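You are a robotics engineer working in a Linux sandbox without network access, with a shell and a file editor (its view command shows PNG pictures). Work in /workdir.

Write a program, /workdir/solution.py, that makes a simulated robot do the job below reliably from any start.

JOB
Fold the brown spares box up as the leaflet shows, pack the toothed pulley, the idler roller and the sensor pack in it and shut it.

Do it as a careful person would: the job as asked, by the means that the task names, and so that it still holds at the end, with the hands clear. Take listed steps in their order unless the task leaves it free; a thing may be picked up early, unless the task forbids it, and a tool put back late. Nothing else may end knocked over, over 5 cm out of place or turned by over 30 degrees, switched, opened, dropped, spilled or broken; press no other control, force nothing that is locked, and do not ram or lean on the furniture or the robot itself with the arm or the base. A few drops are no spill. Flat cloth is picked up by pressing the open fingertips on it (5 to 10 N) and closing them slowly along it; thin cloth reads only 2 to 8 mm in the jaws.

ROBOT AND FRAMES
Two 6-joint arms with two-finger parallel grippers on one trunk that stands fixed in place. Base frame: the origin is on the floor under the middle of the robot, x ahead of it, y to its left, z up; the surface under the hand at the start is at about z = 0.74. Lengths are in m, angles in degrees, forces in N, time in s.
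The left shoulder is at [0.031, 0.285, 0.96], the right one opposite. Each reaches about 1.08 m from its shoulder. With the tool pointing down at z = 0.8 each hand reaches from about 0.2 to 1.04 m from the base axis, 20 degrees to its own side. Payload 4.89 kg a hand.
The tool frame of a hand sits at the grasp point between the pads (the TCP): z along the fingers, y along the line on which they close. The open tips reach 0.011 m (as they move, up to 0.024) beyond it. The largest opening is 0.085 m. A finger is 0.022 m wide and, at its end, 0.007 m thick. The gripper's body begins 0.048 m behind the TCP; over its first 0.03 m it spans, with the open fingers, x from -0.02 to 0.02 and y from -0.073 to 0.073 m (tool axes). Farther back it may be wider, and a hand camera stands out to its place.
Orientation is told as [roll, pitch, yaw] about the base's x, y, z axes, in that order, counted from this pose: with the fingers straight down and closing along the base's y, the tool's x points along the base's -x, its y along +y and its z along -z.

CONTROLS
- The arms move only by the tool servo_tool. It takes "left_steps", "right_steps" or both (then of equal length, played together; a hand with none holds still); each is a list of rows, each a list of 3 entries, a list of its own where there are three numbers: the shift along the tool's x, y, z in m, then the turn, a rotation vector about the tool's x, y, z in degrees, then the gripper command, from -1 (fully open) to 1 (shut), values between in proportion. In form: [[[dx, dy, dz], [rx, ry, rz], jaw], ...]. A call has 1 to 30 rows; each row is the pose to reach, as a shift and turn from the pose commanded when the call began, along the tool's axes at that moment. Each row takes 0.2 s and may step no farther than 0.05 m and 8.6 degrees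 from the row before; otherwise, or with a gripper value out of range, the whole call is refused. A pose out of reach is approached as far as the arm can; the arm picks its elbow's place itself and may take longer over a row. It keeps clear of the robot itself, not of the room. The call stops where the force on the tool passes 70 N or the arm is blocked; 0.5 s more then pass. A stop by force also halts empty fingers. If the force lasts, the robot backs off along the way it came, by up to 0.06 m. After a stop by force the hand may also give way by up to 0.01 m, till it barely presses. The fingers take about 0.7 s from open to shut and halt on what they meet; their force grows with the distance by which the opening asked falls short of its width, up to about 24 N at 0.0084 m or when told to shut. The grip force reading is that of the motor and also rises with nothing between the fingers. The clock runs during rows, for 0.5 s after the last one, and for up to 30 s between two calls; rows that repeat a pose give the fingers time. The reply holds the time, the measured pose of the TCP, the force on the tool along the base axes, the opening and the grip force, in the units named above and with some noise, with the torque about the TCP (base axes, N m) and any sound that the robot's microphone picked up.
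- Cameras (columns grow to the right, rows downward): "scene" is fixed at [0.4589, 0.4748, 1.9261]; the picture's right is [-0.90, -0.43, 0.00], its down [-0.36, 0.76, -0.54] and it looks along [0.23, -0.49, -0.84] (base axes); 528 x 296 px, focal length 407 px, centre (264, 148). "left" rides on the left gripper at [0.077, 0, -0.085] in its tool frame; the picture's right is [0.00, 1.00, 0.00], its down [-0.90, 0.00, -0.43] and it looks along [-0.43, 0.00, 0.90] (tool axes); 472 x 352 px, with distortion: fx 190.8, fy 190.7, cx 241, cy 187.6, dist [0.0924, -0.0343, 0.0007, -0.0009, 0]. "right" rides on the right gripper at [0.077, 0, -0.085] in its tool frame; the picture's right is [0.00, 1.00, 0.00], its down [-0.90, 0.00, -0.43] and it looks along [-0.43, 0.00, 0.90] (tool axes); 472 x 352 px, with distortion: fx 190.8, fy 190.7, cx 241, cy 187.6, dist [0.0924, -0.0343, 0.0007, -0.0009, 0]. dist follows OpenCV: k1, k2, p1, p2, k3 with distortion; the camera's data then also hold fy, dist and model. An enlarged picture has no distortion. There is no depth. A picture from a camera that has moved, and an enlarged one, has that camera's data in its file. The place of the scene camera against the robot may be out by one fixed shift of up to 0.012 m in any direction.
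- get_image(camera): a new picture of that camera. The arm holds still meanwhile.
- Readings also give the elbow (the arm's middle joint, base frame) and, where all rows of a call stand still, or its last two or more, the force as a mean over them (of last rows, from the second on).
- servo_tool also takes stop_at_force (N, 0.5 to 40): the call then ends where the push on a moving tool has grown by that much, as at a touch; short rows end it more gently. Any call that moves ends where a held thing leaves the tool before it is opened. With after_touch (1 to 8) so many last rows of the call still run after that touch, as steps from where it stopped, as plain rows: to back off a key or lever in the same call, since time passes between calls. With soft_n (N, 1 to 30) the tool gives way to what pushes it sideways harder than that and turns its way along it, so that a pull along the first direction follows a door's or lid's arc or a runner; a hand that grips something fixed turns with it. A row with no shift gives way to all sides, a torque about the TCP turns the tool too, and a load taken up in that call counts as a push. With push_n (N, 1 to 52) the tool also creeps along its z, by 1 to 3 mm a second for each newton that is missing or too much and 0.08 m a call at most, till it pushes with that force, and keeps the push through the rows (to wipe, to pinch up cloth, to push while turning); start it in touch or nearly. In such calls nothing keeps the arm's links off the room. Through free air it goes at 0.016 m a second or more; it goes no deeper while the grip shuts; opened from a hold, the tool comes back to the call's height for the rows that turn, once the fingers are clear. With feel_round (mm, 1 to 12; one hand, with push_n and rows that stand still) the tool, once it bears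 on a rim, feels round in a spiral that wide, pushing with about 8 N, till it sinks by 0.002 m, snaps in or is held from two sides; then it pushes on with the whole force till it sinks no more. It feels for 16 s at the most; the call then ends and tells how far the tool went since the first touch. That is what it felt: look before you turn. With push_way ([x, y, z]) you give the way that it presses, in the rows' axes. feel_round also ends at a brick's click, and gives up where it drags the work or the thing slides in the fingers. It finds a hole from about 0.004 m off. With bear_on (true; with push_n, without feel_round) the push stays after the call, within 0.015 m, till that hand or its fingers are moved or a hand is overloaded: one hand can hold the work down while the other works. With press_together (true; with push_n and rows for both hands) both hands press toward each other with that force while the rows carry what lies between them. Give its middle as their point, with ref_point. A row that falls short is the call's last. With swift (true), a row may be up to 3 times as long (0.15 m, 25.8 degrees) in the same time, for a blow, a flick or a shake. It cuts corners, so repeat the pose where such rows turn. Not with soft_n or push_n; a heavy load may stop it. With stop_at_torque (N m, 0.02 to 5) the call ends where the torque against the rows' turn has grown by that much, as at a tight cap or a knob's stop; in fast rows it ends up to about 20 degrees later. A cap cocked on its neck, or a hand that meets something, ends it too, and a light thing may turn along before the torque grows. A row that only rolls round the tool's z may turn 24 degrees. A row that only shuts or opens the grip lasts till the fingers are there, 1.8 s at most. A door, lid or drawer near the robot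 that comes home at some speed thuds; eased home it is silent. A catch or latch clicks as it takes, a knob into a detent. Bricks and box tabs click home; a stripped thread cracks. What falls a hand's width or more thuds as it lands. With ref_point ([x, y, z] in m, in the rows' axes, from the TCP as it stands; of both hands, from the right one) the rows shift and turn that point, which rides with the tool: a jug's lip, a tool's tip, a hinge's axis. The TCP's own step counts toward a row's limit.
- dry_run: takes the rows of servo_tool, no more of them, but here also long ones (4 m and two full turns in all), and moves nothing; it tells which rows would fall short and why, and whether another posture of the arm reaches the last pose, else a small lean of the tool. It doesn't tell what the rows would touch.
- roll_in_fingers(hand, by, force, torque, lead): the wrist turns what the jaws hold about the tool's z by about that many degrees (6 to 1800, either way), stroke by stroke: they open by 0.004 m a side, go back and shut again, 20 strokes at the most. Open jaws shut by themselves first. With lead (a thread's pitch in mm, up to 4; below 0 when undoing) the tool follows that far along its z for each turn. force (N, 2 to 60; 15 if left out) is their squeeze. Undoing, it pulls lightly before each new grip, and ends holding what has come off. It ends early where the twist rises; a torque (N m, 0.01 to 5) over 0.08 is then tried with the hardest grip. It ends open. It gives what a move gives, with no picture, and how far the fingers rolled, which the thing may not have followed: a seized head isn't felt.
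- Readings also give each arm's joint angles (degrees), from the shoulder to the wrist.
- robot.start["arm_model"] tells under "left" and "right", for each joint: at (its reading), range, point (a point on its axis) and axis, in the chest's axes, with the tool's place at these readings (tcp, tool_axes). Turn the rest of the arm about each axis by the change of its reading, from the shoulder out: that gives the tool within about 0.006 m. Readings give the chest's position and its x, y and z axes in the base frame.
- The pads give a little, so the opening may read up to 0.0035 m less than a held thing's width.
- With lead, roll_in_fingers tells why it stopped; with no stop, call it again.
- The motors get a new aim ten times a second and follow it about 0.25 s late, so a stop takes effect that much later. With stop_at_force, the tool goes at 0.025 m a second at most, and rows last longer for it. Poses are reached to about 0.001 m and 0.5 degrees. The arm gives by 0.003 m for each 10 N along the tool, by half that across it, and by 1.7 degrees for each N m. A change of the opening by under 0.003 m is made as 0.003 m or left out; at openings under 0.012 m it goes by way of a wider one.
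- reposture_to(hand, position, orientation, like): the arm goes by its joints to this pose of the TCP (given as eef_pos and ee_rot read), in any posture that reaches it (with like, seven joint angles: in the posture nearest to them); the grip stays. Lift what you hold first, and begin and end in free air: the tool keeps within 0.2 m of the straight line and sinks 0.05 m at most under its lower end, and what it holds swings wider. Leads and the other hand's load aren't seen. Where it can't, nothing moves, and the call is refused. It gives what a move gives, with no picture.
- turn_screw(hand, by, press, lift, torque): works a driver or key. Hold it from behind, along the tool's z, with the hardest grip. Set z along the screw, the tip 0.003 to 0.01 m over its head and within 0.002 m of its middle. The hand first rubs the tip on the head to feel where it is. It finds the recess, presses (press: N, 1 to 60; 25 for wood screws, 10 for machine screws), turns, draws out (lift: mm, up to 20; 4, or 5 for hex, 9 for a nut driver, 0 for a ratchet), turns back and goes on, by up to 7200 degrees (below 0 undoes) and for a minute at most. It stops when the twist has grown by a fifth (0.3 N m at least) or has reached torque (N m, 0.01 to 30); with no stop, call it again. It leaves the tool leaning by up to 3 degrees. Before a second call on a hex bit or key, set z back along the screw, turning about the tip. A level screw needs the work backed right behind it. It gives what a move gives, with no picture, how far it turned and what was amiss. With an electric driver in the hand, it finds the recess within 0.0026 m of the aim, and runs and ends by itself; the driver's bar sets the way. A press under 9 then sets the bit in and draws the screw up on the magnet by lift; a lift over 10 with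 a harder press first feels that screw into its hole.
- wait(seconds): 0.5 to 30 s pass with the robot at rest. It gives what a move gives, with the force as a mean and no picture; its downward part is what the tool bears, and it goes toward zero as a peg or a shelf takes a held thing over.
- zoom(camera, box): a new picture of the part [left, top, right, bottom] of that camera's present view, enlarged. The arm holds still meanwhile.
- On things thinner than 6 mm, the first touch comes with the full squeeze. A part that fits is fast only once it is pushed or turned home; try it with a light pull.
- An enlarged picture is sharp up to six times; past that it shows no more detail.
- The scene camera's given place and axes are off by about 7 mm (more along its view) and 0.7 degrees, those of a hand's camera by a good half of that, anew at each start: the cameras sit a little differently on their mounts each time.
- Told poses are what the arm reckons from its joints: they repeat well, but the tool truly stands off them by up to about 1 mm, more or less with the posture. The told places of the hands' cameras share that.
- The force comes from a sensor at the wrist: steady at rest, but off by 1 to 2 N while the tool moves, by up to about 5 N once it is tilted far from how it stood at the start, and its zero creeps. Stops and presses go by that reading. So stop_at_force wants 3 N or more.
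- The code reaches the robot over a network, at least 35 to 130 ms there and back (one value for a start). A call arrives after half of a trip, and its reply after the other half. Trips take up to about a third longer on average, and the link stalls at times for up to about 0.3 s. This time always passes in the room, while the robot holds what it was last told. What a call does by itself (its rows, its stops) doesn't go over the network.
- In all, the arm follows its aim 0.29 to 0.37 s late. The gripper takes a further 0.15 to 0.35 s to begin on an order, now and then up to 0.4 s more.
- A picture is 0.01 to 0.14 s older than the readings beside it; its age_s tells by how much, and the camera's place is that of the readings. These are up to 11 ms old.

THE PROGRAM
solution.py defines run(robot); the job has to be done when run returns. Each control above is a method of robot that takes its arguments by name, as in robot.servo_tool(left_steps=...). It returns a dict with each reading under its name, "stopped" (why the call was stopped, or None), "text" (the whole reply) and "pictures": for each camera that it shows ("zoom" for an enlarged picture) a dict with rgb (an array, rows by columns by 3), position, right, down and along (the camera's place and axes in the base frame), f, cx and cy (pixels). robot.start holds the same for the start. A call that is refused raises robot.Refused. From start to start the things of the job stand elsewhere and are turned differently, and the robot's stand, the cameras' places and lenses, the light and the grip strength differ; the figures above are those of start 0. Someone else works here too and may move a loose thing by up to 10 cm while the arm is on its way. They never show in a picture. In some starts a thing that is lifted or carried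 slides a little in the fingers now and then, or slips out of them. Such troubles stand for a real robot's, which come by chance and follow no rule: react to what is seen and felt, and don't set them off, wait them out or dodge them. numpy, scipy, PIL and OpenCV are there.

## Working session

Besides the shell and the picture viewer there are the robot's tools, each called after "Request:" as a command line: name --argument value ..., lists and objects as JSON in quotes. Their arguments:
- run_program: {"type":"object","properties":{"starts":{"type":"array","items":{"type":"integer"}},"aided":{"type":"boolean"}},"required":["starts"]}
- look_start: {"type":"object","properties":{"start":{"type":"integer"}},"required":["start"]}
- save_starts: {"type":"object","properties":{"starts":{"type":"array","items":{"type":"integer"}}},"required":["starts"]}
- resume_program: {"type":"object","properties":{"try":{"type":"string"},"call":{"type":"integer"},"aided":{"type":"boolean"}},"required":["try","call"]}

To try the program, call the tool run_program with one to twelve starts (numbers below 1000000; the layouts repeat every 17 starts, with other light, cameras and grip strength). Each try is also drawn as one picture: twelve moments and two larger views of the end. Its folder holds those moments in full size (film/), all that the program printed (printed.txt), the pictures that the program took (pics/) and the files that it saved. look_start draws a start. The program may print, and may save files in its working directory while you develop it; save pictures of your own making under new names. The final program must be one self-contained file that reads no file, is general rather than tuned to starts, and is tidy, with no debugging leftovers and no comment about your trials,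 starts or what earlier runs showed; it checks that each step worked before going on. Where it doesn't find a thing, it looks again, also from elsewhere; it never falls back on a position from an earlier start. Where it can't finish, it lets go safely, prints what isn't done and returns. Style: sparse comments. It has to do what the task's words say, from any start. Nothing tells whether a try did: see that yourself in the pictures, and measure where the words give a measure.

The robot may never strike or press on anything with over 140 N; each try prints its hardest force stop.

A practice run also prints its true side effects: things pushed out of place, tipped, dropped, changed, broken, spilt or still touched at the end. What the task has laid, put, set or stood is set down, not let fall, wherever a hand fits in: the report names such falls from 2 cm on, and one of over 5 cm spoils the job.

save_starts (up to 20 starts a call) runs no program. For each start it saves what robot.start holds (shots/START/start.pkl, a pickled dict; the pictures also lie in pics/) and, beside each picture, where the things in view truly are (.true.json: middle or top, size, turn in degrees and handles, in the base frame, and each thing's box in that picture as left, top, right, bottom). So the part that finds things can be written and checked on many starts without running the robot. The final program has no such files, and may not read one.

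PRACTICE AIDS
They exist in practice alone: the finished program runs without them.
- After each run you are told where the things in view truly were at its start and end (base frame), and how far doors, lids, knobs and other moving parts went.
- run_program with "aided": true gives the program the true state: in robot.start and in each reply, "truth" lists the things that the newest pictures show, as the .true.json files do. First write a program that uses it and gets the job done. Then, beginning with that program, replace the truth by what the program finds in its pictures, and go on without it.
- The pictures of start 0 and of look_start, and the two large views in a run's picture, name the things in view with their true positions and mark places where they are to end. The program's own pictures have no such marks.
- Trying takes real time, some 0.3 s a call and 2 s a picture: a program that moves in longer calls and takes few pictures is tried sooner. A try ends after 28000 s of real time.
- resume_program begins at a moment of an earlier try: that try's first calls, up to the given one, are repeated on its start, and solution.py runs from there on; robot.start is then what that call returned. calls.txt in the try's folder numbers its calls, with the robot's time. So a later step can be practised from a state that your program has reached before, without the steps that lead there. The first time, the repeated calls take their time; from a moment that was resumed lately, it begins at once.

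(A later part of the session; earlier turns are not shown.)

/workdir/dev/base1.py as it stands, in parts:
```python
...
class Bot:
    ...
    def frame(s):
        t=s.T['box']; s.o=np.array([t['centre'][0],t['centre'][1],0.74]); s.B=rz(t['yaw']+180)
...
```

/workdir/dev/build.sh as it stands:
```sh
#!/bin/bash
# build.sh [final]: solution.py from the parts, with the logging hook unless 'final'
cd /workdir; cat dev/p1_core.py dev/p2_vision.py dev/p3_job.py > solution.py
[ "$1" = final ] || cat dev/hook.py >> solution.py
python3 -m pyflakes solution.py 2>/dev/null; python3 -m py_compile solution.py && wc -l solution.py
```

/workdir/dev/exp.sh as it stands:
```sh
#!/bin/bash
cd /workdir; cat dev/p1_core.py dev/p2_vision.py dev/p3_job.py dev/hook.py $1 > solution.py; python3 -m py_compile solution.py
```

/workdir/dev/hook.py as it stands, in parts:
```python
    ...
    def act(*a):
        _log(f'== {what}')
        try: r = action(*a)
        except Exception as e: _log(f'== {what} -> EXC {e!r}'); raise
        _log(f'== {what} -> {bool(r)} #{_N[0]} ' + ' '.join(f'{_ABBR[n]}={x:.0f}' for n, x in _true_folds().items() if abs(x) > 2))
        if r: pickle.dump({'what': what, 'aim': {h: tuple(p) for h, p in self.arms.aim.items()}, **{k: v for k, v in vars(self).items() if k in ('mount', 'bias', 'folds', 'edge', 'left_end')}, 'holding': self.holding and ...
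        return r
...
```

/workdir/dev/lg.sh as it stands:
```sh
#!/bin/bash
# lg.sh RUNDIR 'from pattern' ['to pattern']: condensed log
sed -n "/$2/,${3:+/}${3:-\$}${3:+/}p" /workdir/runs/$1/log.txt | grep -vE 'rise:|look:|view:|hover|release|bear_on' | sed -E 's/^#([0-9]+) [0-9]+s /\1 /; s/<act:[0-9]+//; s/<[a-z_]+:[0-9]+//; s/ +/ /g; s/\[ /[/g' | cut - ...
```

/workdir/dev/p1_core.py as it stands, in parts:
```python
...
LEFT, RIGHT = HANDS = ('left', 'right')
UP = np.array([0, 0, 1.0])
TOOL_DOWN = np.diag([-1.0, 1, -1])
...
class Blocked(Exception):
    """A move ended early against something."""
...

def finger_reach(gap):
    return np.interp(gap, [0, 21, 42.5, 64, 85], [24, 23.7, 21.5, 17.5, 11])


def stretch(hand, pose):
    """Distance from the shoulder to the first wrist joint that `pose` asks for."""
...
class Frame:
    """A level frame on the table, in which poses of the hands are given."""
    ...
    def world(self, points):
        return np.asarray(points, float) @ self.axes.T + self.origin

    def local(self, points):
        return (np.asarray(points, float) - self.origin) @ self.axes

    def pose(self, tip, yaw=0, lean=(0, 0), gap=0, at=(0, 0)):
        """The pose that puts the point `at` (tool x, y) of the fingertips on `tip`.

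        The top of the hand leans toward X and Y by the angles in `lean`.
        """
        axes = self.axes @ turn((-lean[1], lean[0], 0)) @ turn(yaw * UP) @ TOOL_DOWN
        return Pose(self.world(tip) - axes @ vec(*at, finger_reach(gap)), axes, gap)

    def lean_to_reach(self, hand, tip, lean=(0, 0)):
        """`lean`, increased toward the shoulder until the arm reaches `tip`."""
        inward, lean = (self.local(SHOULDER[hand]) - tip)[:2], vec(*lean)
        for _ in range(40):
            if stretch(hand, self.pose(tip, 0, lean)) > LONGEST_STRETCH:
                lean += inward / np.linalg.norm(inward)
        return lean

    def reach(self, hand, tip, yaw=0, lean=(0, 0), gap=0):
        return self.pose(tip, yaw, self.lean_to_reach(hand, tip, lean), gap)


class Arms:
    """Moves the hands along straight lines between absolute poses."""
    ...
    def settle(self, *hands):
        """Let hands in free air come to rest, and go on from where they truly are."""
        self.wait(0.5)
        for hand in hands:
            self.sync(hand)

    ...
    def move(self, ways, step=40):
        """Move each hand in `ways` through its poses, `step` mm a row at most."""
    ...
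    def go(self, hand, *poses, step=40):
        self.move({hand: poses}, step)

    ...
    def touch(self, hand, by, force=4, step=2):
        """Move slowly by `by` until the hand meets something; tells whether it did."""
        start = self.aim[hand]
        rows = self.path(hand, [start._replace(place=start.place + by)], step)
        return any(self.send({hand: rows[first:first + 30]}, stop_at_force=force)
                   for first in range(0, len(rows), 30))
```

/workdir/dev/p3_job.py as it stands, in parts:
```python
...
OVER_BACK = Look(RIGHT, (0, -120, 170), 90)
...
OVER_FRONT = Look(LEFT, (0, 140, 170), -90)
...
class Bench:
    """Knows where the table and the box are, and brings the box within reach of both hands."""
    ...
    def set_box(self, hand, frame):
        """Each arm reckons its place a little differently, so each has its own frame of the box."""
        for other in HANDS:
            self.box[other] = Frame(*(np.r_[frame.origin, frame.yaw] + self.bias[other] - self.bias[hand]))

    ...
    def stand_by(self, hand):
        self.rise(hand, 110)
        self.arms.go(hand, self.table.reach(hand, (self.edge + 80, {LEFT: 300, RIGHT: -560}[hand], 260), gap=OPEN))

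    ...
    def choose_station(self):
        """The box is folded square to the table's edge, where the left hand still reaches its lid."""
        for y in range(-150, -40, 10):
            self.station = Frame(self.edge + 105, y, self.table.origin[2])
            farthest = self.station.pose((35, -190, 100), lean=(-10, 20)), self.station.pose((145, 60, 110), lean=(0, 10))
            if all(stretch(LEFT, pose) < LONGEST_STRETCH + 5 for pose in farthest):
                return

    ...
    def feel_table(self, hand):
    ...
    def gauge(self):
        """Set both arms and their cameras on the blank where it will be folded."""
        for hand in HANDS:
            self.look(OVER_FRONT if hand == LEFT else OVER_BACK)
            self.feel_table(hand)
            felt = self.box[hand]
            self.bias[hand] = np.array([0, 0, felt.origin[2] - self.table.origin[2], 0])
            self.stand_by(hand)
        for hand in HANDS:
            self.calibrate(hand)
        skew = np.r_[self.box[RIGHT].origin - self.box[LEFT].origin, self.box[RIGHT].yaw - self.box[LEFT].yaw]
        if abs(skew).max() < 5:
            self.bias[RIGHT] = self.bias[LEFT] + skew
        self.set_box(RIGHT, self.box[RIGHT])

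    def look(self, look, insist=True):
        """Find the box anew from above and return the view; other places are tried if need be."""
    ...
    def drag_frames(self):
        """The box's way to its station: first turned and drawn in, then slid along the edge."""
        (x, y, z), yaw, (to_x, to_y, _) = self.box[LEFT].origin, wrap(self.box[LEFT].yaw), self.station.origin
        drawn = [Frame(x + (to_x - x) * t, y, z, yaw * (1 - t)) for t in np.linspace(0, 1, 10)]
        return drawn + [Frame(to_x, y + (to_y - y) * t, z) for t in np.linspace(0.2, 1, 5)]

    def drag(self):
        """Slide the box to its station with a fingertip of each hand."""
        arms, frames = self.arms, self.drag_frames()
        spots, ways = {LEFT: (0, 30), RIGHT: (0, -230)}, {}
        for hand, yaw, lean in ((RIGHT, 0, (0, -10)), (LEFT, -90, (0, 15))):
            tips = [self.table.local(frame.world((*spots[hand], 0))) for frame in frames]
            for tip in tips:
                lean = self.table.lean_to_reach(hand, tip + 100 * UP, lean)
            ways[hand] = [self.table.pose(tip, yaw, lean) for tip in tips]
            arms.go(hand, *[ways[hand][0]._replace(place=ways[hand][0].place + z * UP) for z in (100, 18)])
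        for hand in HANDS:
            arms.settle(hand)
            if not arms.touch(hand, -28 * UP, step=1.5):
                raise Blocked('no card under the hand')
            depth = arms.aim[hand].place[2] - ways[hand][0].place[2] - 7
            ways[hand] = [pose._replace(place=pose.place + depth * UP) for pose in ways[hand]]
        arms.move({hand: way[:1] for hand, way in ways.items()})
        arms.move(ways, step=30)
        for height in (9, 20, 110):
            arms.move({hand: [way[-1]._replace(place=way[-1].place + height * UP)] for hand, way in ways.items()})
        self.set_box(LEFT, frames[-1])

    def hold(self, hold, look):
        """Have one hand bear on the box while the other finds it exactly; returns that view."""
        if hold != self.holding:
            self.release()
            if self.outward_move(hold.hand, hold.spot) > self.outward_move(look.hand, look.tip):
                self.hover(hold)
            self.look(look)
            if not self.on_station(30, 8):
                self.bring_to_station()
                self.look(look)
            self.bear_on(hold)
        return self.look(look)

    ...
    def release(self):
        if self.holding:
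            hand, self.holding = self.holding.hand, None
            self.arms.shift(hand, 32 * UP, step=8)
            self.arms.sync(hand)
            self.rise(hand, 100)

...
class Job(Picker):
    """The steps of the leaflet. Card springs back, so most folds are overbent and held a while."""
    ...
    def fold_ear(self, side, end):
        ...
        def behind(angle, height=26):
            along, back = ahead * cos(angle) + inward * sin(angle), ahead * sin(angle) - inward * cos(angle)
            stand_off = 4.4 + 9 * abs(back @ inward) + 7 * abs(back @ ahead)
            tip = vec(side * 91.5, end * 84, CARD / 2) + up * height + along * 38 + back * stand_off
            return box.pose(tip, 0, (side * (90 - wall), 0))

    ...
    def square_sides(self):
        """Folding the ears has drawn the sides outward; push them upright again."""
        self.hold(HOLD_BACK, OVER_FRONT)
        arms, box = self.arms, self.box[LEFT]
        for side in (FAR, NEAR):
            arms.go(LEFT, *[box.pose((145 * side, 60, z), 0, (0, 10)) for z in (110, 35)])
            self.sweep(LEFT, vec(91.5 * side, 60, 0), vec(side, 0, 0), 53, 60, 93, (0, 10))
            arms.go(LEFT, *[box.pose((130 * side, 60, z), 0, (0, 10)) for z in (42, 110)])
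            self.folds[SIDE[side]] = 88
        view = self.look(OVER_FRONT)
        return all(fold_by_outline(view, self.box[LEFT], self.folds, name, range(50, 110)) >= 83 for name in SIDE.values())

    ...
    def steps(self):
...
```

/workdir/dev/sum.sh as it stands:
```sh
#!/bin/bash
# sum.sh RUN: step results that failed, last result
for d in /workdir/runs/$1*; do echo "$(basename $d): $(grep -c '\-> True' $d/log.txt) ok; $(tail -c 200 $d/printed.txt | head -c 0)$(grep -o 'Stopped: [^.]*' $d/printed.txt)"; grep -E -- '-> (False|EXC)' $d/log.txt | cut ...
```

```bash
cd /workdir && python3 - <<'EOF'
p='dev/p3_job.py'; s=open(p).read()
def rep(a,b):
    global s
    assert s.count(a)==1,(a,s.count(a)); s=s.replace(a,b)
a=s.index('    def drag(self):'); b=s.index('    def hold(self')
s=s[:a]+'''    def drag(self):
        """Slide the box to its station with a fingertip on each end, where it turns most easily."""
        arms, frames, ways = self.arms, self.drag_frames(), {}
        for hand, y, yaw in ((RIGHT, -325 if 'flap' not in self.folds else -230, 0),
                             (LEFT, 170 if 'front wall' not in self.folds else 20, -90)):
            spot = np.clip(self.station.origin[0] - frames[0].world((0, y, 0))[0], -55, 55), y, 0
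            tips, lean = [self.table.local(frame.world(spot)) for frame in frames], (0, 15 * (y == 20) - 10 * (y == -230))
            for tip in tips:
                lean = self.table.lean_to_reach(hand, tip + 70 * UP, lean)
            ways[hand] = [self.table.pose(tip, yaw, lean) for tip in tips]
            arms.go(hand, raised(ways[hand][0], 100), raised(ways[hand][0], 22))
        for hand in HANDS:
            arms.settle(hand)
            if not arms.touch(hand, -32 * UP, step=1.5):
                raise Blocked('no card under the hand')
            depth = arms.aim[hand].place[2] - ways[hand][0].place[2] - 8
            ways[hand] = [raised(pose, depth) for pose in ways[hand]]
        arms.move({hand: way[:1] for hand, way in ways.items()})
        arms.move(ways, step=12)
        for height in (10, 22, 100):
            arms.move({hand: [raised(way[-1], height)] for hand, way in ways.items()})
        self.set_box(LEFT, frames[-1])

'''+s[b:]
rep("""            self.look(OVER_FRONT if hand == LEFT else OVER_BACK)
            self.feel_table(hand)
""","""            self.feel_table(hand)
""")
rep("""            return box.pose(tip, 0, (side * (90 - wall), 0))""","""            return box.reach(hand, tip, 0, (side * (90 - wall), 0))""")
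open(p,'w').write(s)
p='dev/p1_core.py'; s=open(p).read()
rep("def finger_reach(gap):","""def raised(pose, by):
    return pose._replace(place=pose.place + by * UP)


def finger_reach(gap):""")
open(p,'w').write(s)
EOF
cat > dev/reach.py <<'EOF'
"""stretch of every pose of the recipe at a station: reach.py"""
import sys
src=''.join(open(f'/workdir/dev/{n}.py').read() for n in ('p1_core','p2_vision','p3_job')); exec(src)
class R:
    def __init__(s):
        s.start={'time_s':0}
        for h,y in ((LEFT,.2),(RIGHT,-.4)): s.start.update({h+'_eef_pos':[.55,y,1.0],h+'_ee_rot':[0,0,0],h+'_opening':.085,h+'_contact_force':[0,0,0]})
    def wait(s,seconds): return {}
    def get_image(s,camera): return {'pictures':{camera:None}}
W={}
def send(self,rows,**o):
    f=sys._getframe(1); names=[]
    while f:
        if isinstance(f.f_locals.get('self'),Bench) and f.f_code.co_name[0]!='<': names.append(f'{f.f_code.co_name}:{f.f_lineno}')
        f=f.f_back
    for h,ps in rows.items():
        k=(h,'<'.join(names[:1]+names[-1:])); W[k]=max(W.get(k,0),max(stretch(h,p) for p in ps)); self.aim[h]=p=ps[-1]
        self.state.update({h+'_eef_pos':p.place/1000,h+'_ee_rot':Rotation.from_matrix(p.axes@TOOL_DOWN).as_euler('xyz',degrees=True),h+'_opening':p.gap/1000})
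    self.heard='click, click'; return 'stop_at_force' in o
Arms.send=send
View=lambda *a:None
fit_box=lambda v,fr,folds,*a,**k:(fr,folds,np.zeros(7))
fold_by_outline=fold_by_edges=lambda v,fr,folds,n,a:folds[n]
Bench.bring_to_station=lambda s:None
for edge,dx,dy,dyaw in ((610,8,-8,3),(610,8,8,-3),(560,8,-8,3),(400,0,0,0)):
    j=Job(R()); j.edge=edge; j.choose_station(); x,y,z=j.station.origin; W.clear()
    j.set_box(LEFT,Frame(x+dx,y+dy,z,dyaw))
    for what,act,*a in list(j.steps())[1:]:
        if what.startswith(('pack','find')): j.stand_by(RIGHT); j.release(); continue
        act(*a)
    print(edge,y,dy,[(k,round(v)) for k,v in sorted(W.items(),key=lambda kv:-kv[1]) if v>798])
EOF
python3 dev/reach.py
```

```text
610 -90.0 -8 [(('left', 'square_sides:1130<square_sides:1130'), 802), (('left', 'hover:765<raise_flap:1097'), 798)]
610 -90.0 8 [(('left', 'square_sides:1130<square_sides:1130'), 812), (('left', 'hover:765<raise_wing:1093'), 801), (('left', 'rise:611<raise_wing:1093'), 799)]
560 -150.0 -8 [(('left', 'hover:765<raise_flap:1097'), 801), (('left', 'rise:611<raise_back_wall:1231'), 799)]
400 -150.0 0 []
```

```bash
cd /workdir && python3 - <<'EOF'
p='dev/p3_job.py'; s=open(p).read()
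def rep(a,b):
    global s
    assert s.count(a)==1,(a,s.count(a)); s=s.replace(a,b)
rep("""        for hand, y, yaw in ((RIGHT, -325 if 'flap' not in self.folds else -230, 0),
                             (LEFT, 170 if 'front wall' not in self.folds else 20, -90)):
            spot = np.clip(self.station.origin[0] - frames[0].world((0, y, 0))[0], -55, 55), y, 0
            tips, lean = [self.table.local(frame.world(spot)) for frame in frames], (0, 15 * (y == 20) - 10 * (y == -230))
""","""        for hand, y, yaw in ((RIGHT, -240 if self.folds.get('flap') else -325, 0),
                             (LEFT, 30 if self.folds.get('front wall') else 170, -90)):
            x = 0 if self.folds else np.clip(self.station.origin[0] - frames[0].world((0, y, 0))[0], -55, 55)
            tips, lean = [self.table.local(frame.world((x, y, 0))) for frame in frames], (0, 0)
""")
rep("arms.go(LEFT, *[box.pose((145 * side, 60, z), 0, (0, 10)) for z in (110, 35)])","arms.go(LEFT, *[box.reach(LEFT, (145 * side, 60, z), 0, (0, 10)) for z in (100, 35)])")
rep("arms.go(LEFT, *[box.pose((130 * side, 60, z), 0, (0, 10)) for z in (42, 110)])","arms.go(LEFT, *[box.reach(LEFT, (130 * side, 60, z), 0, (0, 10)) for z in (42, 100)])")
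open(p,'w').write(s)
EOF
python3 dev/reach.py; dev/build.sh
```

```text
610 -90.0 -8 [(('left', 'hover:765<raise_flap:1097'), 798)]
610 -90.0 8 [(('left', 'hover:765<raise_wing:1093'), 801), (('left', 'rise:611<raise_wing:1093'), 799)]
560 -150.0 -8 [(('left', 'hover:765<raise_flap:1097'), 801), (('left', 'rise:611<raise_back_wall:1231'), 799)]
400 -150.0 0 []
1419 solution.py
```

Request:
run_program --starts '[0,13,1,8]' --aided true

```text
start 0: the program ran to its end; ended at 1122 s after 633 calls; force stops 0; side effects: none; picture: runs/048_start0/film.png
truly, at the start (base frame, m): brown spares box middle [0.749, -0.249, 0.741], turned 161.0 degrees; toothed pulley middle [0.946, 0.059, 0.75], turned -74.0 degrees; brown spares box inside top [0.748, -0.251, 0.743], turned 161.0 degrees; idler roller middle [0.764, 0.154, 0.75], turned 24.0 degrees; sensor pack middle [0.67, 0.048, 0.75], turned -47.0 degrees; brown spares box right back ear middle [0.6, -0.316, 0.741], turned to 0.0 degrees (shut 90.0, open 0.0); brown spares box right lid wing middle [0.572, -0.425, 0.741], turned to 0.0 degrees (shut 90.0, open 0.0); brown spares box right side middle [0.637, -0.21, 0.741], turned to 0.0 degrees (shut 90.0, open 0.0); brown spares box back wall middle [0.711, -0.356, 0.741], turned to -0.0 degrees (shut 90.0, open 0.0); brown spares box lid middle [0.675, -0.458, 0.741], turned to 0.0 degrees (shut 90.0, open 0.0); brown spares box right front ear middle [0.675, -0.104, 0.741], turned to -0.0 degrees (shut 90.0, open 0.0); brown spares box lid flap middle [0.641, -0.555, 0.741], turned to 0.0 degrees (shut 90.0, open 0.0); brown spares box left back ear middle [0.822, -0.394, 0.741], turned to 0.0 degrees (shut 90.0, open 0.0); brown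 spares box left lid wing middle [0.775, -0.497, 0.741], turned to 0.0 degrees (shut 90.0, open 0.0); brown spares box front wall middle [0.786, -0.142, 0.741], turned to -0.0 degrees (shut 90.0, open 0.0); brown spares box left side middle [0.86, -0.288, 0.741], turned to 0.0 degrees (shut 90.0, open 0.0)
truly, at the end (base frame, m): brown spares box middle [0.66, -0.142, 0.741], turned -179.0 degrees; toothed pulley middle [0.618, -0.133, 0.753], turned -74.0 degrees; brown spares box inside top [0.66, -0.143, 0.743], turned -179.0 degrees; idler roller middle [0.705, -0.132, 0.753], turned 24.0 degrees; sensor pack middle [0.663, -0.184, 0.753], turned 1.0 degrees; brown spares box back wall middle [0.661, -0.229, 0.768], turned to 87.5 degrees (shut 90.0, open 0.0); brown spares box right back ear middle [0.598, -0.226, 0.768], turned to 89.5 degrees (shut 90.0, open 0.0); brown spares box wall top middle [0.659, -0.058, 0.794], turned to 93.5 degrees (shut 90.0, open 0.0); brown spares box left back ear middle [0.723, -0.225, 0.768], turned to 89.5 degrees (shut 90.0, open 0.0); brown spares box front wall middle [0.659, -0.055, 0.768], turned to 89.5 degrees (shut 90.0, open 0.0); brown spares box lid flap middle [0.659, -0.066, 0.777], turned to 88.6 degrees (shut 90.0, open 0.0)
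truly, parts that move: brown spares box right back ear turns from 90 (shut) to 0 (open) degrees: 0 at the start, -49.8 to 157 on the way, 89.5 at the end; brown spares box right lid wing turns from 90 (shut) to 0 (open) degrees: 0 at the start, 0 to 163.2 on the way, 96.3 at the end; brown spares box right side turns from 90 (shut) to 0 (open) degrees: 0 at the start, 0 to 152.3 on the way, 89.7 at the end; brown spares box back wall turns from 90 (shut) to 0 (open) degrees: -0 at the start, -0.2 to 90.5 on the way, 87.5 at the end; brown spares box lid turns from 90 (shut) to 0 (open) degrees: 0 at the start, -0.4 to 90.9 on the way, 90.9 at the end; brown spares box right front ear turns from 90 (shut) to 0 (open) degrees: -0 at the start, -49.9 to 157.4 on the way, 89.6 at the end; brown spares box lid flap turns from 90 (shut) to 0 (open) degrees: 0 at the start, 0 to 111.7 on the way, 88.6 at the end; brown spares box left back ear turns from 90 (shut) to 0 (open) degrees: 0 at the start, -27.9 to 154.8 on the way, 89.5 at the end

start 13: the program ran to its end; ended at 1064 s after 632 calls; force stops 0; side effects: none; picture: runs/048_start13/film.png
truly, at the start (base frame, m): brown spares box middle [0.825, -0.2, 0.741], turned 139.0 degrees; toothed pulley middle [0.872, 0.079, 0.75], turned 154.0 degrees; brown spares box inside top [0.824, -0.201, 0.743], turned 139.0 degrees; idler roller middle [0.759, 0.173, 0.75], turned 23.0 degrees; sensor pack middle [0.71, -0.012, 0.75], turned -33.0 degrees; brown spares box lid middle [0.68, -0.367, 0.741], turned to 0.0 degrees (shut 90.0, open 0.0); brown spares box lid flap middle [0.612, -0.445, 0.741], turned to 0.0 degrees (shut 90.0, open 0.0); brown spares box right lid wing middle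 [0.596, -0.299, 0.741], turned to 0.0 degrees (shut 90.0, open 0.0); brown spares box left lid wing middle [0.759, -0.44, 0.741], turned to 0.0 degrees (shut 90.0, open 0.0); brown spares box back wall middle [0.751, -0.286, 0.741], turned to -0.0 degrees (shut 90.0, open 0.0); brown spares box right back ear middle [0.662, -0.208, 0.741], turned to 0.0 degrees (shut 90.0, open 0.0); brown spares box left back ear middle [0.84, -0.362, 0.741], turned to 0.0 degrees (shut 90.0, open 0.0); brown spares box right side middle [0.736, -0.123, 0.741], turned to 0.0 degrees (shut 90.0, open 0.0); brown spares box left side middle [0.914, -0.277, 0.741], turned to -0.0 degrees (shut 90.0, open 0.0); brown spares box right front ear middle [0.809, -0.038, 0.741], turned to -0.0 degrees (shut 90.0, open 0.0); brown spares box front wall middle [0.899, -0.114, 0.741], turned to -0.0 degrees (shut 90.0, open 0.0)
truly, at the end (base frame, m): brown spares box middle [0.698, -0.097, 0.741], turned -180.0 degrees; toothed pulley middle [0.654, -0.086, 0.753], turned 154.0 degrees; brown spares box inside top [0.698, -0.099, 0.743], turned -180.0 degrees; idler roller middle [0.741, -0.087, 0.753], turned 22.0 degrees; sensor pack middle [0.699, -0.139, 0.753], turned 0.0 degrees; brown spares box wall top middle [0.698, -0.013, 0.794], turned to 92.8 degrees (shut 90.0, open 0.0); brown spares box front wall middle [0.698, -0.01, 0.768], turned to 89.5 degrees (shut 90.0, open 0.0); brown spares box back wall middle [0.698, -0.185, 0.768], turned to 87.6 degrees (shut 90.0, open 0.0)
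truly, parts that move: brown spares box lid turns from 90 (shut) to 0 (open) degrees: 0 at the start, -0.4 to 91.4 on the way, 91.4 at the end; brown spares box lid flap turns from 90 (shut) to 0 (open) degrees: 0 at the start, 0 to 109 on the way, 88.1 at the end; brown spares box right lid wing turns from 90 (shut) to 0 (open) degrees: 0 at the start, 0 to 160.8 on the way, 94.5 at the end; brown spares box left lid wing turns from 90 (shut) to 0 (open) degrees: 0 at the start, 0 to 162.2 on the way, 95.2 at the end; brown spares box back wall turns from 90 (shut) to 0 (open) degrees: -0 at the start, -0.2 to 90.5 on the way, 87.6 at the end; brown spares box right back ear turns from 90 (shut) to 0 (open) degrees: 0 at the start, -42 to 154.9 on the way, 89.5 at the end; brown spares box left back ear turns from 90 (shut) to 0 (open) degrees: 0 at the start, -29.9 to 153 on the way, 89.5 at the end; brown spares box right side turns from 90 (shut) to 0 (open) degrees: 0 at the start, 0 to 150.2 on the way, 89.5 at the end

start 1: the program ran to its end; ended at 996 s after 593 calls; force stops 0; side effects: none; picture: runs/048_start1/film.png
truly, at the start (base frame, m): brown spares box middle [0.782, -0.113, 0.741], turned -160.0 degrees; toothed pulley middle [0.779, 0.28, 0.75], turned -109.0 degrees; brown spares box inside top [0.783, -0.115, 0.743], turned -160.0 degrees; idler roller middle [0.74, 0.136, 0.75], turned -16.0 degrees; sensor pack middle [0.861, 0.224, 0.75], turned -174.0 degrees; brown spares box right side middle [0.671, -0.154, 0.741], turned to 0.0 degrees (shut 90.0, open 0.0); brown spares box right back ear middle [0.71, -0.26, 0.741], turned to 0.0 degrees (shut 90.0, open 0.0); brown spares box right front ear middle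 [0.632, -0.049, 0.741], turned to -0.0 degrees (shut 90.0, open 0.0); brown spares box right lid wing middle [0.759, -0.361, 0.741], turned to 0.0 degrees (shut 90.0, open 0.0); brown spares box inner wall middle [0.722, 0.048, 0.741], turned to -0.0 degrees (shut 90.0, open 0.0); brown spares box back wall middle [0.821, -0.22, 0.741], turned to -0.0 degrees (shut 90.0, open 0.0); brown spares box wall top middle [0.732, 0.021, 0.741], turned to -0.0 degrees (shut 90.0, open 0.0); brown spares box front wall middle [0.743, -0.007, 0.741], turned to -0.0 degrees (shut 90.0, open 0.0); brown spares box lid middle [0.859, -0.321, 0.741], turned to 0.0 degrees (shut 90.0, open 0.0)
truly, at the end (base frame, m): brown spares box middle [0.704, -0.088, 0.741], turned -179.0 degrees; toothed pulley middle [0.662, -0.08, 0.753], turned -108.0 degrees; brown spares box inside top [0.704, -0.09, 0.743], turned -179.0 degrees; idler roller middle [0.748, -0.077, 0.753], turned -16.0 degrees; sensor pack middle [0.707, -0.13, 0.753], turned -179.0 degrees; brown spares box wall top middle [0.702, -0.005, 0.794], turned to 93.8 degrees (shut 90.0, open 0.0); brown spares box front wall middle [0.702, -0.002, 0.768], turned to 89.5 degrees (shut 90.0, open 0.0)
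truly, parts that move: brown spares box right side turns from 90 (shut) to 0 (open) degrees: 0 at the start, 0 to 152.4 on the way, 89.7 at the end; brown spares box right back ear turns from 90 (shut) to 0 (open) degrees: 0 at the start, -50.2 to 154.9 on the way, 89.5 at the end; brown spares box right front ear turns from 90 (shut) to 0 (open) degrees: -0 at the start, -50.2 to 156.4 on the way, 89.6 at the end; brown spares box right lid wing turns from 90 (shut) to 0 (open) degrees: 0 at the start, 0 to 163.3 on the way, 95.9 at the end; brown spares box inner wall turns from 90 (shut) to 0 (open) degrees: -0 at the start, -0 to 109.5 on the way, 85.4 at the end; brown spares box back wall turns from 90 (shut) to 0 (open) degrees: -0 at the start, -0.2 to 90.5 on the way, 87.6 at the end; brown spares box wall top turns from 90 (shut) to 0 (open) degrees: -0 at the start, -0.2 to 97 on the way, 93.8 at the end; brown spares box front wall turns from 90 (shut) to 0 (open) degrees: -0 at the start, -0.1 to 90.5 on the way, 89.5 at the end

start 8: the program ran to its end; ended at 661 s after 362 calls; force stops 0; side effects: none; picture: runs/048_start8/film.png
truly, at the start (base frame, m): brown spares box middle [0.766, -0.095, 0.741], turned 172.0 degrees; toothed pulley middle [0.721, 0.228, 0.75], turned -111.0 degrees; brown spares box inside top [0.766, -0.096, 0.743], turned 172.0 degrees; idler roller middle [1.003, 0.289, 0.75], turned 66.0 degrees; sensor pack middle [0.89, 0.188, 0.75], turned 37.0 degrees; brown spares box right back ear middle [0.634, -0.19, 0.741], turned to 0.0 degrees (shut 90.0, open 0.0); brown spares box right side middle [0.649, -0.079, 0.741], turned to 0.0 degrees (shut 90.0, open 0.0); brown spares box right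 lid wing middle [0.629, -0.303, 0.741], turned to 0.0 degrees (shut 90.0, open 0.0); brown spares box back wall middle [0.751, -0.207, 0.741], turned to -0.0 degrees (shut 90.0, open 0.0); brown spares box lid middle [0.736, -0.314, 0.741], turned to 0.0 degrees (shut 90.0, open 0.0); brown spares box right front ear middle [0.665, 0.033, 0.741], turned to -0.0 degrees (shut 90.0, open 0.0); brown spares box front wall middle [0.782, 0.018, 0.741], turned to -0.0 degrees (shut 90.0, open 0.0); brown spares box left back ear middle [0.868, -0.222, 0.741], turned to 0.0 degrees (shut 90.0, open 0.0); brown spares box inner wall middle [0.79, 0.076, 0.741], turned to -0.0 degrees (shut 90.0, open 0.0); brown spares box wall top middle [0.786, 0.047, 0.741], turned to -0.0 degrees (shut 90.0, open 0.0); brown spares box left side middle [0.883, -0.111, 0.741], turned to 0.0 degrees (shut 90.0, open 0.0)
truly, at the end (base frame, m): brown spares box middle [0.71, -0.086, 0.742], turned -180.0 degrees; toothed pulley middle [0.721, 0.228, 0.75], turned -111.0 degrees; brown spares box inside top [0.71, -0.088, 0.743], turned -180.0 degrees; idler roller middle [0.893, 0.293, 0.75], turned 66.0 degrees; sensor pack middle [0.832, 0.219, 0.75], turned 0.0 degrees; brown spares box inner wall middle [0.71, 0.008, 0.802], turned to 44.1 degrees (shut 90.0, open 0.0); brown spares box wall top middle [0.71, 0.032, 0.787], turned to 56.9 degrees (shut 90.0, open 0.0); brown spares box right back ear middle [0.648, -0.169, 0.769], turned to 91.5 degrees (shut 90.0, open 0.0); brown spares box left back ear middle [0.774, -0.169, 0.77], turned to 89.0 degrees (shut 90.0, open 0.0); brown spares box front wall middle [0.71, 0.017, 0.763], turned to 52.0 degrees (shut 90.0, open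 0.0); brown spares box left front ear middle [0.773, -0.004, 0.769], turned to 92.2 degrees (shut 90.0, open 0.0); brown spares box back wall middle [0.711, -0.199, 0.742], turned to -0.1 degrees (shut 90.0, open 0.0); brown spares box right front ear middle [0.647, -0.005, 0.769], turned to 93.5 degrees (shut 90.0, open 0.0); brown spares box right side middle [0.618, -0.086, 0.768], turned to 88.6 degrees (shut 90.0, open 0.0); brown spares box left side middle [0.803, -0.085, 0.768], turned to 87.0 degrees (shut 90.0, open 0.0); brown spares box lid middle [0.711, -0.307, 0.741], turned to 0.1 degrees (shut 90.0, open 0.0)
truly, parts that move: brown spares box right back ear turns from 90 (shut) to 0 (open) degrees: 0 at the start, -42.3 to 156.5 on the way, 91.5 at the end; brown spares box right side turns from 90 (shut) to 0 (open) degrees: 0 at the start, 0 to 150.3 on the way, 88.6 at the end; brown spares box right lid wing turns from 90 (shut) to 0 (open) degrees: 0 at the start, 0 to 0.1 on the way, 0.1 at the end; brown spares box back wall turns from 90 (shut) to 0 (open) degrees: -0 at the start, -0.2 to 0.4 on the way, -0.1 at the end; brown spares box lid turns from 90 (shut) to 0 (open) degrees: 0 at the start, -0.4 to 0.1 on the way, 0.1 at the end; brown spares box right front ear turns from 90 (shut) to 0 (open) degrees: -0 at the start, -42.4 to 159.9 on the way, 93.5 at the end; brown spares box front wall turns from 90 (shut) to 0 (open) degrees: -0 at the start, -0.1 to 90.7 on the way, 52 at the end; brown spares box left back ear turns from 90 (shut) to 0 (open) degrees: 0 at the start, -30.4 to 153 on the way, 89 at the end
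Stopped: could not lock the inner wall. Not done: lock the inner wall; fold up the near wing; fold up the far wing; fold up the flap; fold up the back wall; find the parts; pack the toothed pulley; pack the idler roller; pack the sensor pack; shut the lid
```

```bash
cd /workdir; dev/sum.sh 048; for s in 0 13 1 8; do sed '/== find the blank ->/q' runs/048_start$s/log.txt | grep -E 'fit_box|drag:73[6]' | sed -E 's/.*drag.*/DRAG/; s/ +/ /g; s/err.*//; s/fit_box//; s/ 740[.0-9 ]*\]/]/' | uniq | tr '\n' '|'; echo; done
```

```text
048_start0: 19 ok; 
048_start1: 19 ok; 
048_start13: 19 ok; 
048_start8: 9 ok; Stopped: could not lock the inner wall
    == lock the inner wall -> False #339 NB=92 NS=89 NF=89 FW=52 FB=89 IW=44 WT=57 FS=87 FF=89
    == lock the inner wall -> False #349 NB=92 NS=89 NF=92 FW=52 FB=89 IW=44 WT=57 FS=87 FF=92
    == lock the inner wall -> False #357 NB=92 NS=89 NF=94 FW=52 FB=89 IW=44 WT=57 FS=87 FF=92
  [ 749.5 -249.2] -19.4 |  [ 749.4 -249.2] -19.4 |  [ 749.4 -249.3] -19.4 |  [ 749.2 -249.3] -19.5 |  NONE|  [ 688.6 -223.2] -3.4 |  [ 688.8 -223.1] -3.3 |  [ 676.4 -163.3] -1.5 |  [ 669.7 -151.6] -0.4 |  [ 670. -151.7] -0.4 |  [ 670. -151.7] -0.5 |  [ 670. -151.8] -0.4 |  [ 669.2 -150.] -0.4 |  [ 669.1 -149.9] -0.4 |  [ 669.2 -149.9] -0.4 |
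  [ 824. -200.3] -41.1 |  [ 824.1 -200.2] -41.1 |  [ 824. -200.2] -41.1 |  [ 824.2 -199.4] -41.1 |  NONE|  [ 736.4 -180.3] -5.7 |  [ 737. -179.4] -5.6 |  [ 717.3 -111.7] -2.0 |  [ 707.7 -101.3] -0.4 |  [ 708.1 -101.5 739.9] -0.3 |  [ 708. -101.5 739.9] -0.3 |  [ 708. -101.7 739.9] -0.3 |  [ 708. -101.7] -0.1 |  [ 707.9 -101.7] -0.1 |  [ 708. -101.4] -0.2 |
  [ 782.9 -112.4] 20.2 |  [ 782.8 -112.5] 20.2 |  [ 783. -112.7] 20.2 |  [ 782.6 -112.8] 20.2 |  [ 723.4 -108.3] 3.3 |  [716. -92.7] 0.2 |  [716.4 -93.] 0.4 |  [716.3 -92.9] 0.3 |  [716.3 -93.] 0.4 |  [717.1 -94.8] 0.2 |  [717.1 -94.9] 0.2 |  [717. -94.8] 0.2 |
  [766.2 -96.1] -7.9 |  [766.1 -96.1] -7.9 |  [766.2 -96.4] -7.9 |  [766.1 -95.8] -7.9 |  [722.3 -90.2] -1.9 |  [714.6 -89.7] -0.6 |  [714.7 -90.] -0.6 |  [714.6 -89.9] -0.6 |  [714.6 -90.2] -0.6 |  [713.9 -88.6] -0.4 |  [713.9 -88.6] -0.5 |
```

```bash
cd /workdir && dev/lg.sh 048_start13 'drag:' 'fit_box' | head -16; dev/lg.sh 048_start8 '== fold up the front wall$' | head -75
```

```text
69 drag:731 R[54.6 -325.9 21.9] F[0.1 -0.3 0.6] g0 
70 drag:731 L[-54.5 170.4 22.3] F[0.3 -0.2 -0.4] g0 
72 drag:734 L[-54.7 170.3 4. ] F[0.5 1. 1.3] g0 STOP stopped in row 16 (left hand): the force on the tool changed 
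74 drag:734 R[54.6 -325.7 2.9] F[-0.3 -0.4 0.8] g0 STOP stopped in row 15 (right hand): the force on the tool change 
75 drag:738 L[-55. 170.1 3.1] F[-2.4 -0.8 11. ] g0 R[54.6 -325.8 2.5] F[-2.9 -4.1 17.4] g0 
76 drag:739 L[-254.6 27. 1.4] F[4.2 -3.5 8.3] g0 R[102.3 -213.9 2.8] F[3.3 -6. 15.9] g0 box[-77. -42.7] 
77 drag:739 L[-306.1 87. 1.4] F[4. -5.3 10.7] g0 R[102.3 -213.9 2.8] F[3.4 -5.5 15.3] g0 
78 drag:741 L[-308.6 88.5 5.5] F[-0.1 -0.5 -0.4] g0 R[98.4 -212.2 4.1] F[0. -0.6 -0.3] g0 box[-77.7 -42. ] 
79 drag:741 L[-308.6 88.4 17.5] F[0.7 0.1 -0.6] g0 R[99.5 -212.2 16.8] F[0.2 -0.8 0. ] g0 
80 drag:741 L[-308.4 88.6 95.8] F[0.7 -0.8 -0.5] g0 R[99.5 -212.1 94.2] F[-0.1 -0.1 -0.4] g0 
 fit_box NONE
88 drag:731 R[-0.2 -325.3 22.7] F[-0.7 0.2 0.3] g0 box[1.1 -0.5] 
89 drag:731 L[-47.7 169.8 22.6] F[0. 0. 0.] g0 
91 drag:734 L[-47.9 169.9 2.7] F[0.8 -0.6 0. ] g0 STOP stopped in row 17 (left hand): the force on the tool changed 
93 drag:734 R[-0.1 -325. 3. ] F[-0.2 0.4 0.6] g0 STOP stopped in row 16 (right hand): the force on the tool change 
94 drag:738 L[-47.8 169.9 2.4] F[-0.4 0.5 13.8] g0 R[-0. -325. 2.6] F[-4.1 1. 16.8] g0 
== fold up the front wall
 fit_box [711. -89.9 740.4] 0.2 err[0. -0.9 0.2] NS=89/89 NF=95/94 NB=94/92 FS=88/87 FF=98/92 FB=92/89
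293 pad_on_edge:1026 L[-0.1 161.7 10.1] F[0.7 -1. 0. ] g85 
294 pad_on_edge:1027 R[-0.6 -40.9 2.8] F[-1.2 -0.1 42.6] g0 
295 pad_on_edge:1028 L[0.4 161.7 1.9] F[1.6 -1.6 1.9] g85 
296 pad_on_edge:1029 L[0.2 156.2 1.4] F[-0.5 1.7 4.1] g85 
297 pad_on_edge:1030 L[0.6 155.3 1.3] F[-0.9 11. 4.3] g86 
300 raise_front_wall:1148 L[0.3 114.9 52.7] F[1.8 3.6 3.5] g86 FW=-0 IW=60 WT=19 
301 raise_front_wall:1149 L[-0. 148.7 51.2] F[-0.2 -1.2 -1. ] g85 IW=28 WT=6 
302 raise_front_wall:1150 L[-0.8 148.7 90.7] F[-0. -1.3 -0.7] g85 
303 raise_front_wall:1155 L[-0.2 202.8 5.5] F[0.7 -1. 0.5] g0 
304 raise_front_wall:1156 R[-0.5 -41.2 2.8] F[-1.5 0. 42.8] g0 
305 raise_front_wall:1157 L[0.2 161.7 8.5] F[-1.6 8.2 6.4] g0 IW=59 WT=14 
306 raise_front_wall:1158 L[0.5 101. 64.8] F[-1.2 1.7 2.9] g0 FW=77 IW=38 WT=12 
307 raise_front_wall:1158 L[0.3 91.1 65.4] F[-0.2 1.9 5.3] g0 FW=85 
308 raise_front_wall:1160 L[0.3 91. 65.3] F[0.1 1.7 5.2] g0 R[-0.5 -41.3 2.8] F[-0.8 -0.9 42.8] g0 
309 raise_front_wall:1161 L[-0.3 172.2 80.3] F[0.6 -0.8 -0.6] g0 FW=46 IW=30 WT=7 
 fit_box [711.9 -92.4 740.4] 0.3 err[-0.1 -3.4 0.3] NS=89/89 NF=94/94 NB=94/92 FS=89/87 FF=95/92 FB=94/89 FW=42/46 WT=8/7 IW=36/30
 fold_by_outline front wall 44 true 46.0
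== fold up the front wall -> True #313 NB=92 NS=89 NF=94 FW=46 FB=89 IW=30 WT=7 FS=87 FF=92
== lock the inner wall
314 crease_wall_top:1178 L[0.3 142.5 58.8] F[0.3 -0.1 2.7] g0 IW=36 box[0.1 3.4] 
315 crease_wall_top:1179 R[-1.3 -38.8 2.8] F[-1.1 -0.9 42.8] g0 
316 crease_wall_top:1180 L[-0.5 87.2 70.8] F[0.7 1.6 1.2] g0 FW=90 IW=34 WT=9 
317 crease_wall_top:1181 L[0.2 77. 50.3] F[-0.7 -4.1 18.3] g0 NF=89 FW=88 IW=47 WT=88 FS=89 FF=89 
318 crease_wall_top:1182 L[0.6 74.3 45.2] F[-1.4 -8.9 30.5] g0 IW=52 WT=98 
319 crease_wall_top:1183 L[0.7 74.4 45.2] F[-1.6 -8.4 30.4] g0 R[-1.3 -38.6 2.8] F[0.6 -0.2 41.4] g0 NS=90 
320 crease_wall_top:1185 L[-0.1 76.3 51.6] F[0.4 -6.5 5.7] g0 FW=84 IW=41 WT=82 
321 crease_wall_top:1187 L[0.5 159.8 82.7] F[0.6 -1.4 -0.6] g0 NS=89 FW=51 IW=31 WT=57 FS=87 
322 roll_inner_wall:1201 L[-0.4 104.7 46.7] F[0.6 -0.9 1. ] g75 
323 roll_inner_wall:1202 R[-1.3 -38.6 2.8] F[-1.3 0. 42.7] g0 
324 roll_inner_wall:1203 L[0.1 56.1 62.1] F[0.2 2.6 -1.4] g76 FW=90 FF=92 
325 roll_inner_wall:1204 L[0. 73. 54.3] F[-1.5 2.3 -0.5] g37 NF=99 FF=99 
326 roll_inner_wall:1206 L[0. 73. 54.3] F[-1.8 2.4 -0.3] g37 
327 roll_inner_wall:1206 L[0.7 71.9 44.5] F[1.5 4.4 3.3] g37 NF=95 IW=41 WT=71 FF=95 
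328 roll_inner_wall:1206 L[1. 72.1 15.9] F[-0.6 5.3 6.8] g38 NF=93 IW=52 WT=92 FS=90 FF=93 
329 roll_inner_wall:1206 L[1. 76.2 14.9] F[-0.2 5.2 6. ] g30 IW=58 WT=95 
330 roll_inner_wall:1206 L[0.8 79. 14.6] F[-0.8 7.5 6.6] g24 NF=90 IW=64 FF=90 
331 roll_inner_wall:1206 L[1.1 80.2 14.8] F[1.9 1.8 4.2] g22 FW=89 IW=72 WT=90 
332 roll_inner_wall:1206 L[0.8 81.3 15.1] F[0.7 -1.8 4.6] g20 IW=81 WT=84 
333 roll_inner_wall:1207 L[0.8 81.7 15. ] F[0.9 -0.8 3.9] g19 IW=84 WT=83 
334 roll_inner_wall:1208 L[-0.1 81.8 10.9] F[-0.8 -2.1 1.3] g30 IW=75 WT=86 
335 roll_inner_wall:1209 L[0.2 82.3 75.1] F[0.5 -1.2 -1.1] g30 FW=52 IW=44 WT=57 FS=87 FF=89 
 fit_box [712.8 -91.1 740.4] 0.1 err[0.8 -2.1 0.1] NS=88/89 NF=94/89 NB=94/92 FS=90/87 FF=96/89 FB=90/89 FW=89/52 WT=80/57 IW=100/44
 fold_by_outline front wall 56 true 52.2
== lock the inner wall -> False #339 NB=92 NS=89 NF=89 FW=52 FB=89 IW=44 WT=57 FS=87 FF=89
== lock the inner wall
342 crease_wall_top:1178 L[1.3 141.8 58.2] F[-0.1 -0.7 -0.3] g0 
344 crease_wall_top:1180 L[-0.4 87.2 70.6] F[-0.6 -0.2 -0.9] g0 
345 crease_wall_top:1181 L[-0.3 76.9 56.3] F[-6.2 -1.3 28.2] g0 NS=90 FW=55 IW=61 WT=59 FS=90 FF=93 box[-3.8 1.1] 
346 crease_wall_top:1182 L[-0.1 76.9 56.2] F[-5. -3.7 31.9] g0 NF=92 IW=63 WT=57 box[-2.8 1.1] 
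347 crease_wall_top:1183 L[0.1 76.8 56.1] F[-4.3 -4. 31.7] g0 
348 crease_wall_top:1185 L[-0.5 80. 59.1] F[0.3 0.2 -0.2] g0 IW=56 WT=62 FS=88 box[-2.8 3.1] 
349 crease_wall_top:1187 L[-0.1 156.4 85.6] F[0.5 -1. -0.8] g0 NS=89 FW=52 IW=44 WT=57 
== lock the inner wall -> False #349 NB=92 NS=89 NF=92 FW=52 FB=89 IW=44 WT=57 FS=87 FF=92
== lock the inner wall
350 crease_wall_top:1178 L[-0.1 142.6 58.4] F[-0.3 -0.2 -0.4] g0 
352 crease_wall_top:1180 L[0.5 86.9 70.3] F[0.4 -0.1 -0.8] g0 
353 crease_wall_top:1181 L[0.3 76.3 56.1] F[-6.3 -1.3 27.8] g0 FW=56 IW=62 FS=90 box[-2.8 2.1] 
354 crease_wall_top:1182 L[0.4 75.9 55.8] F[-5.3 -4.1 31.6] g0 NS=90 NF=94 IW=65 WT=55 FF=95 
355 crease_wall_top:1183 L[0.7 75.7 55.6] F[-5.2 -4.4 31.4] g0 
356 crease_wall_top:1185 L[0.6 79.2 58.3] F[0.3 -1. 0.4] g0 IW=56 WT=62 FF=93 box[-2.8 5.1] 
357 crease_wall_top:1187 L[-0.2 157. 84.8] F[-0.3 -0.9 -0.1] g0 NS=89 FW=52 IW=44 WT=57 FS=87 
== lock the inner wall -> False #357 NB=92 NS=89 NF=94 FW=52 FB=89 IW=44 WT=57 FS=87 FF=92
358 back_off:795 L[-0.7 156.8 114.8] F[0.4 -0.3 -0.7] g0 
361 back_off:795 R[-6.1 -51.9 127. ] F[-0.5 -0.6 -0.3] g0 
```

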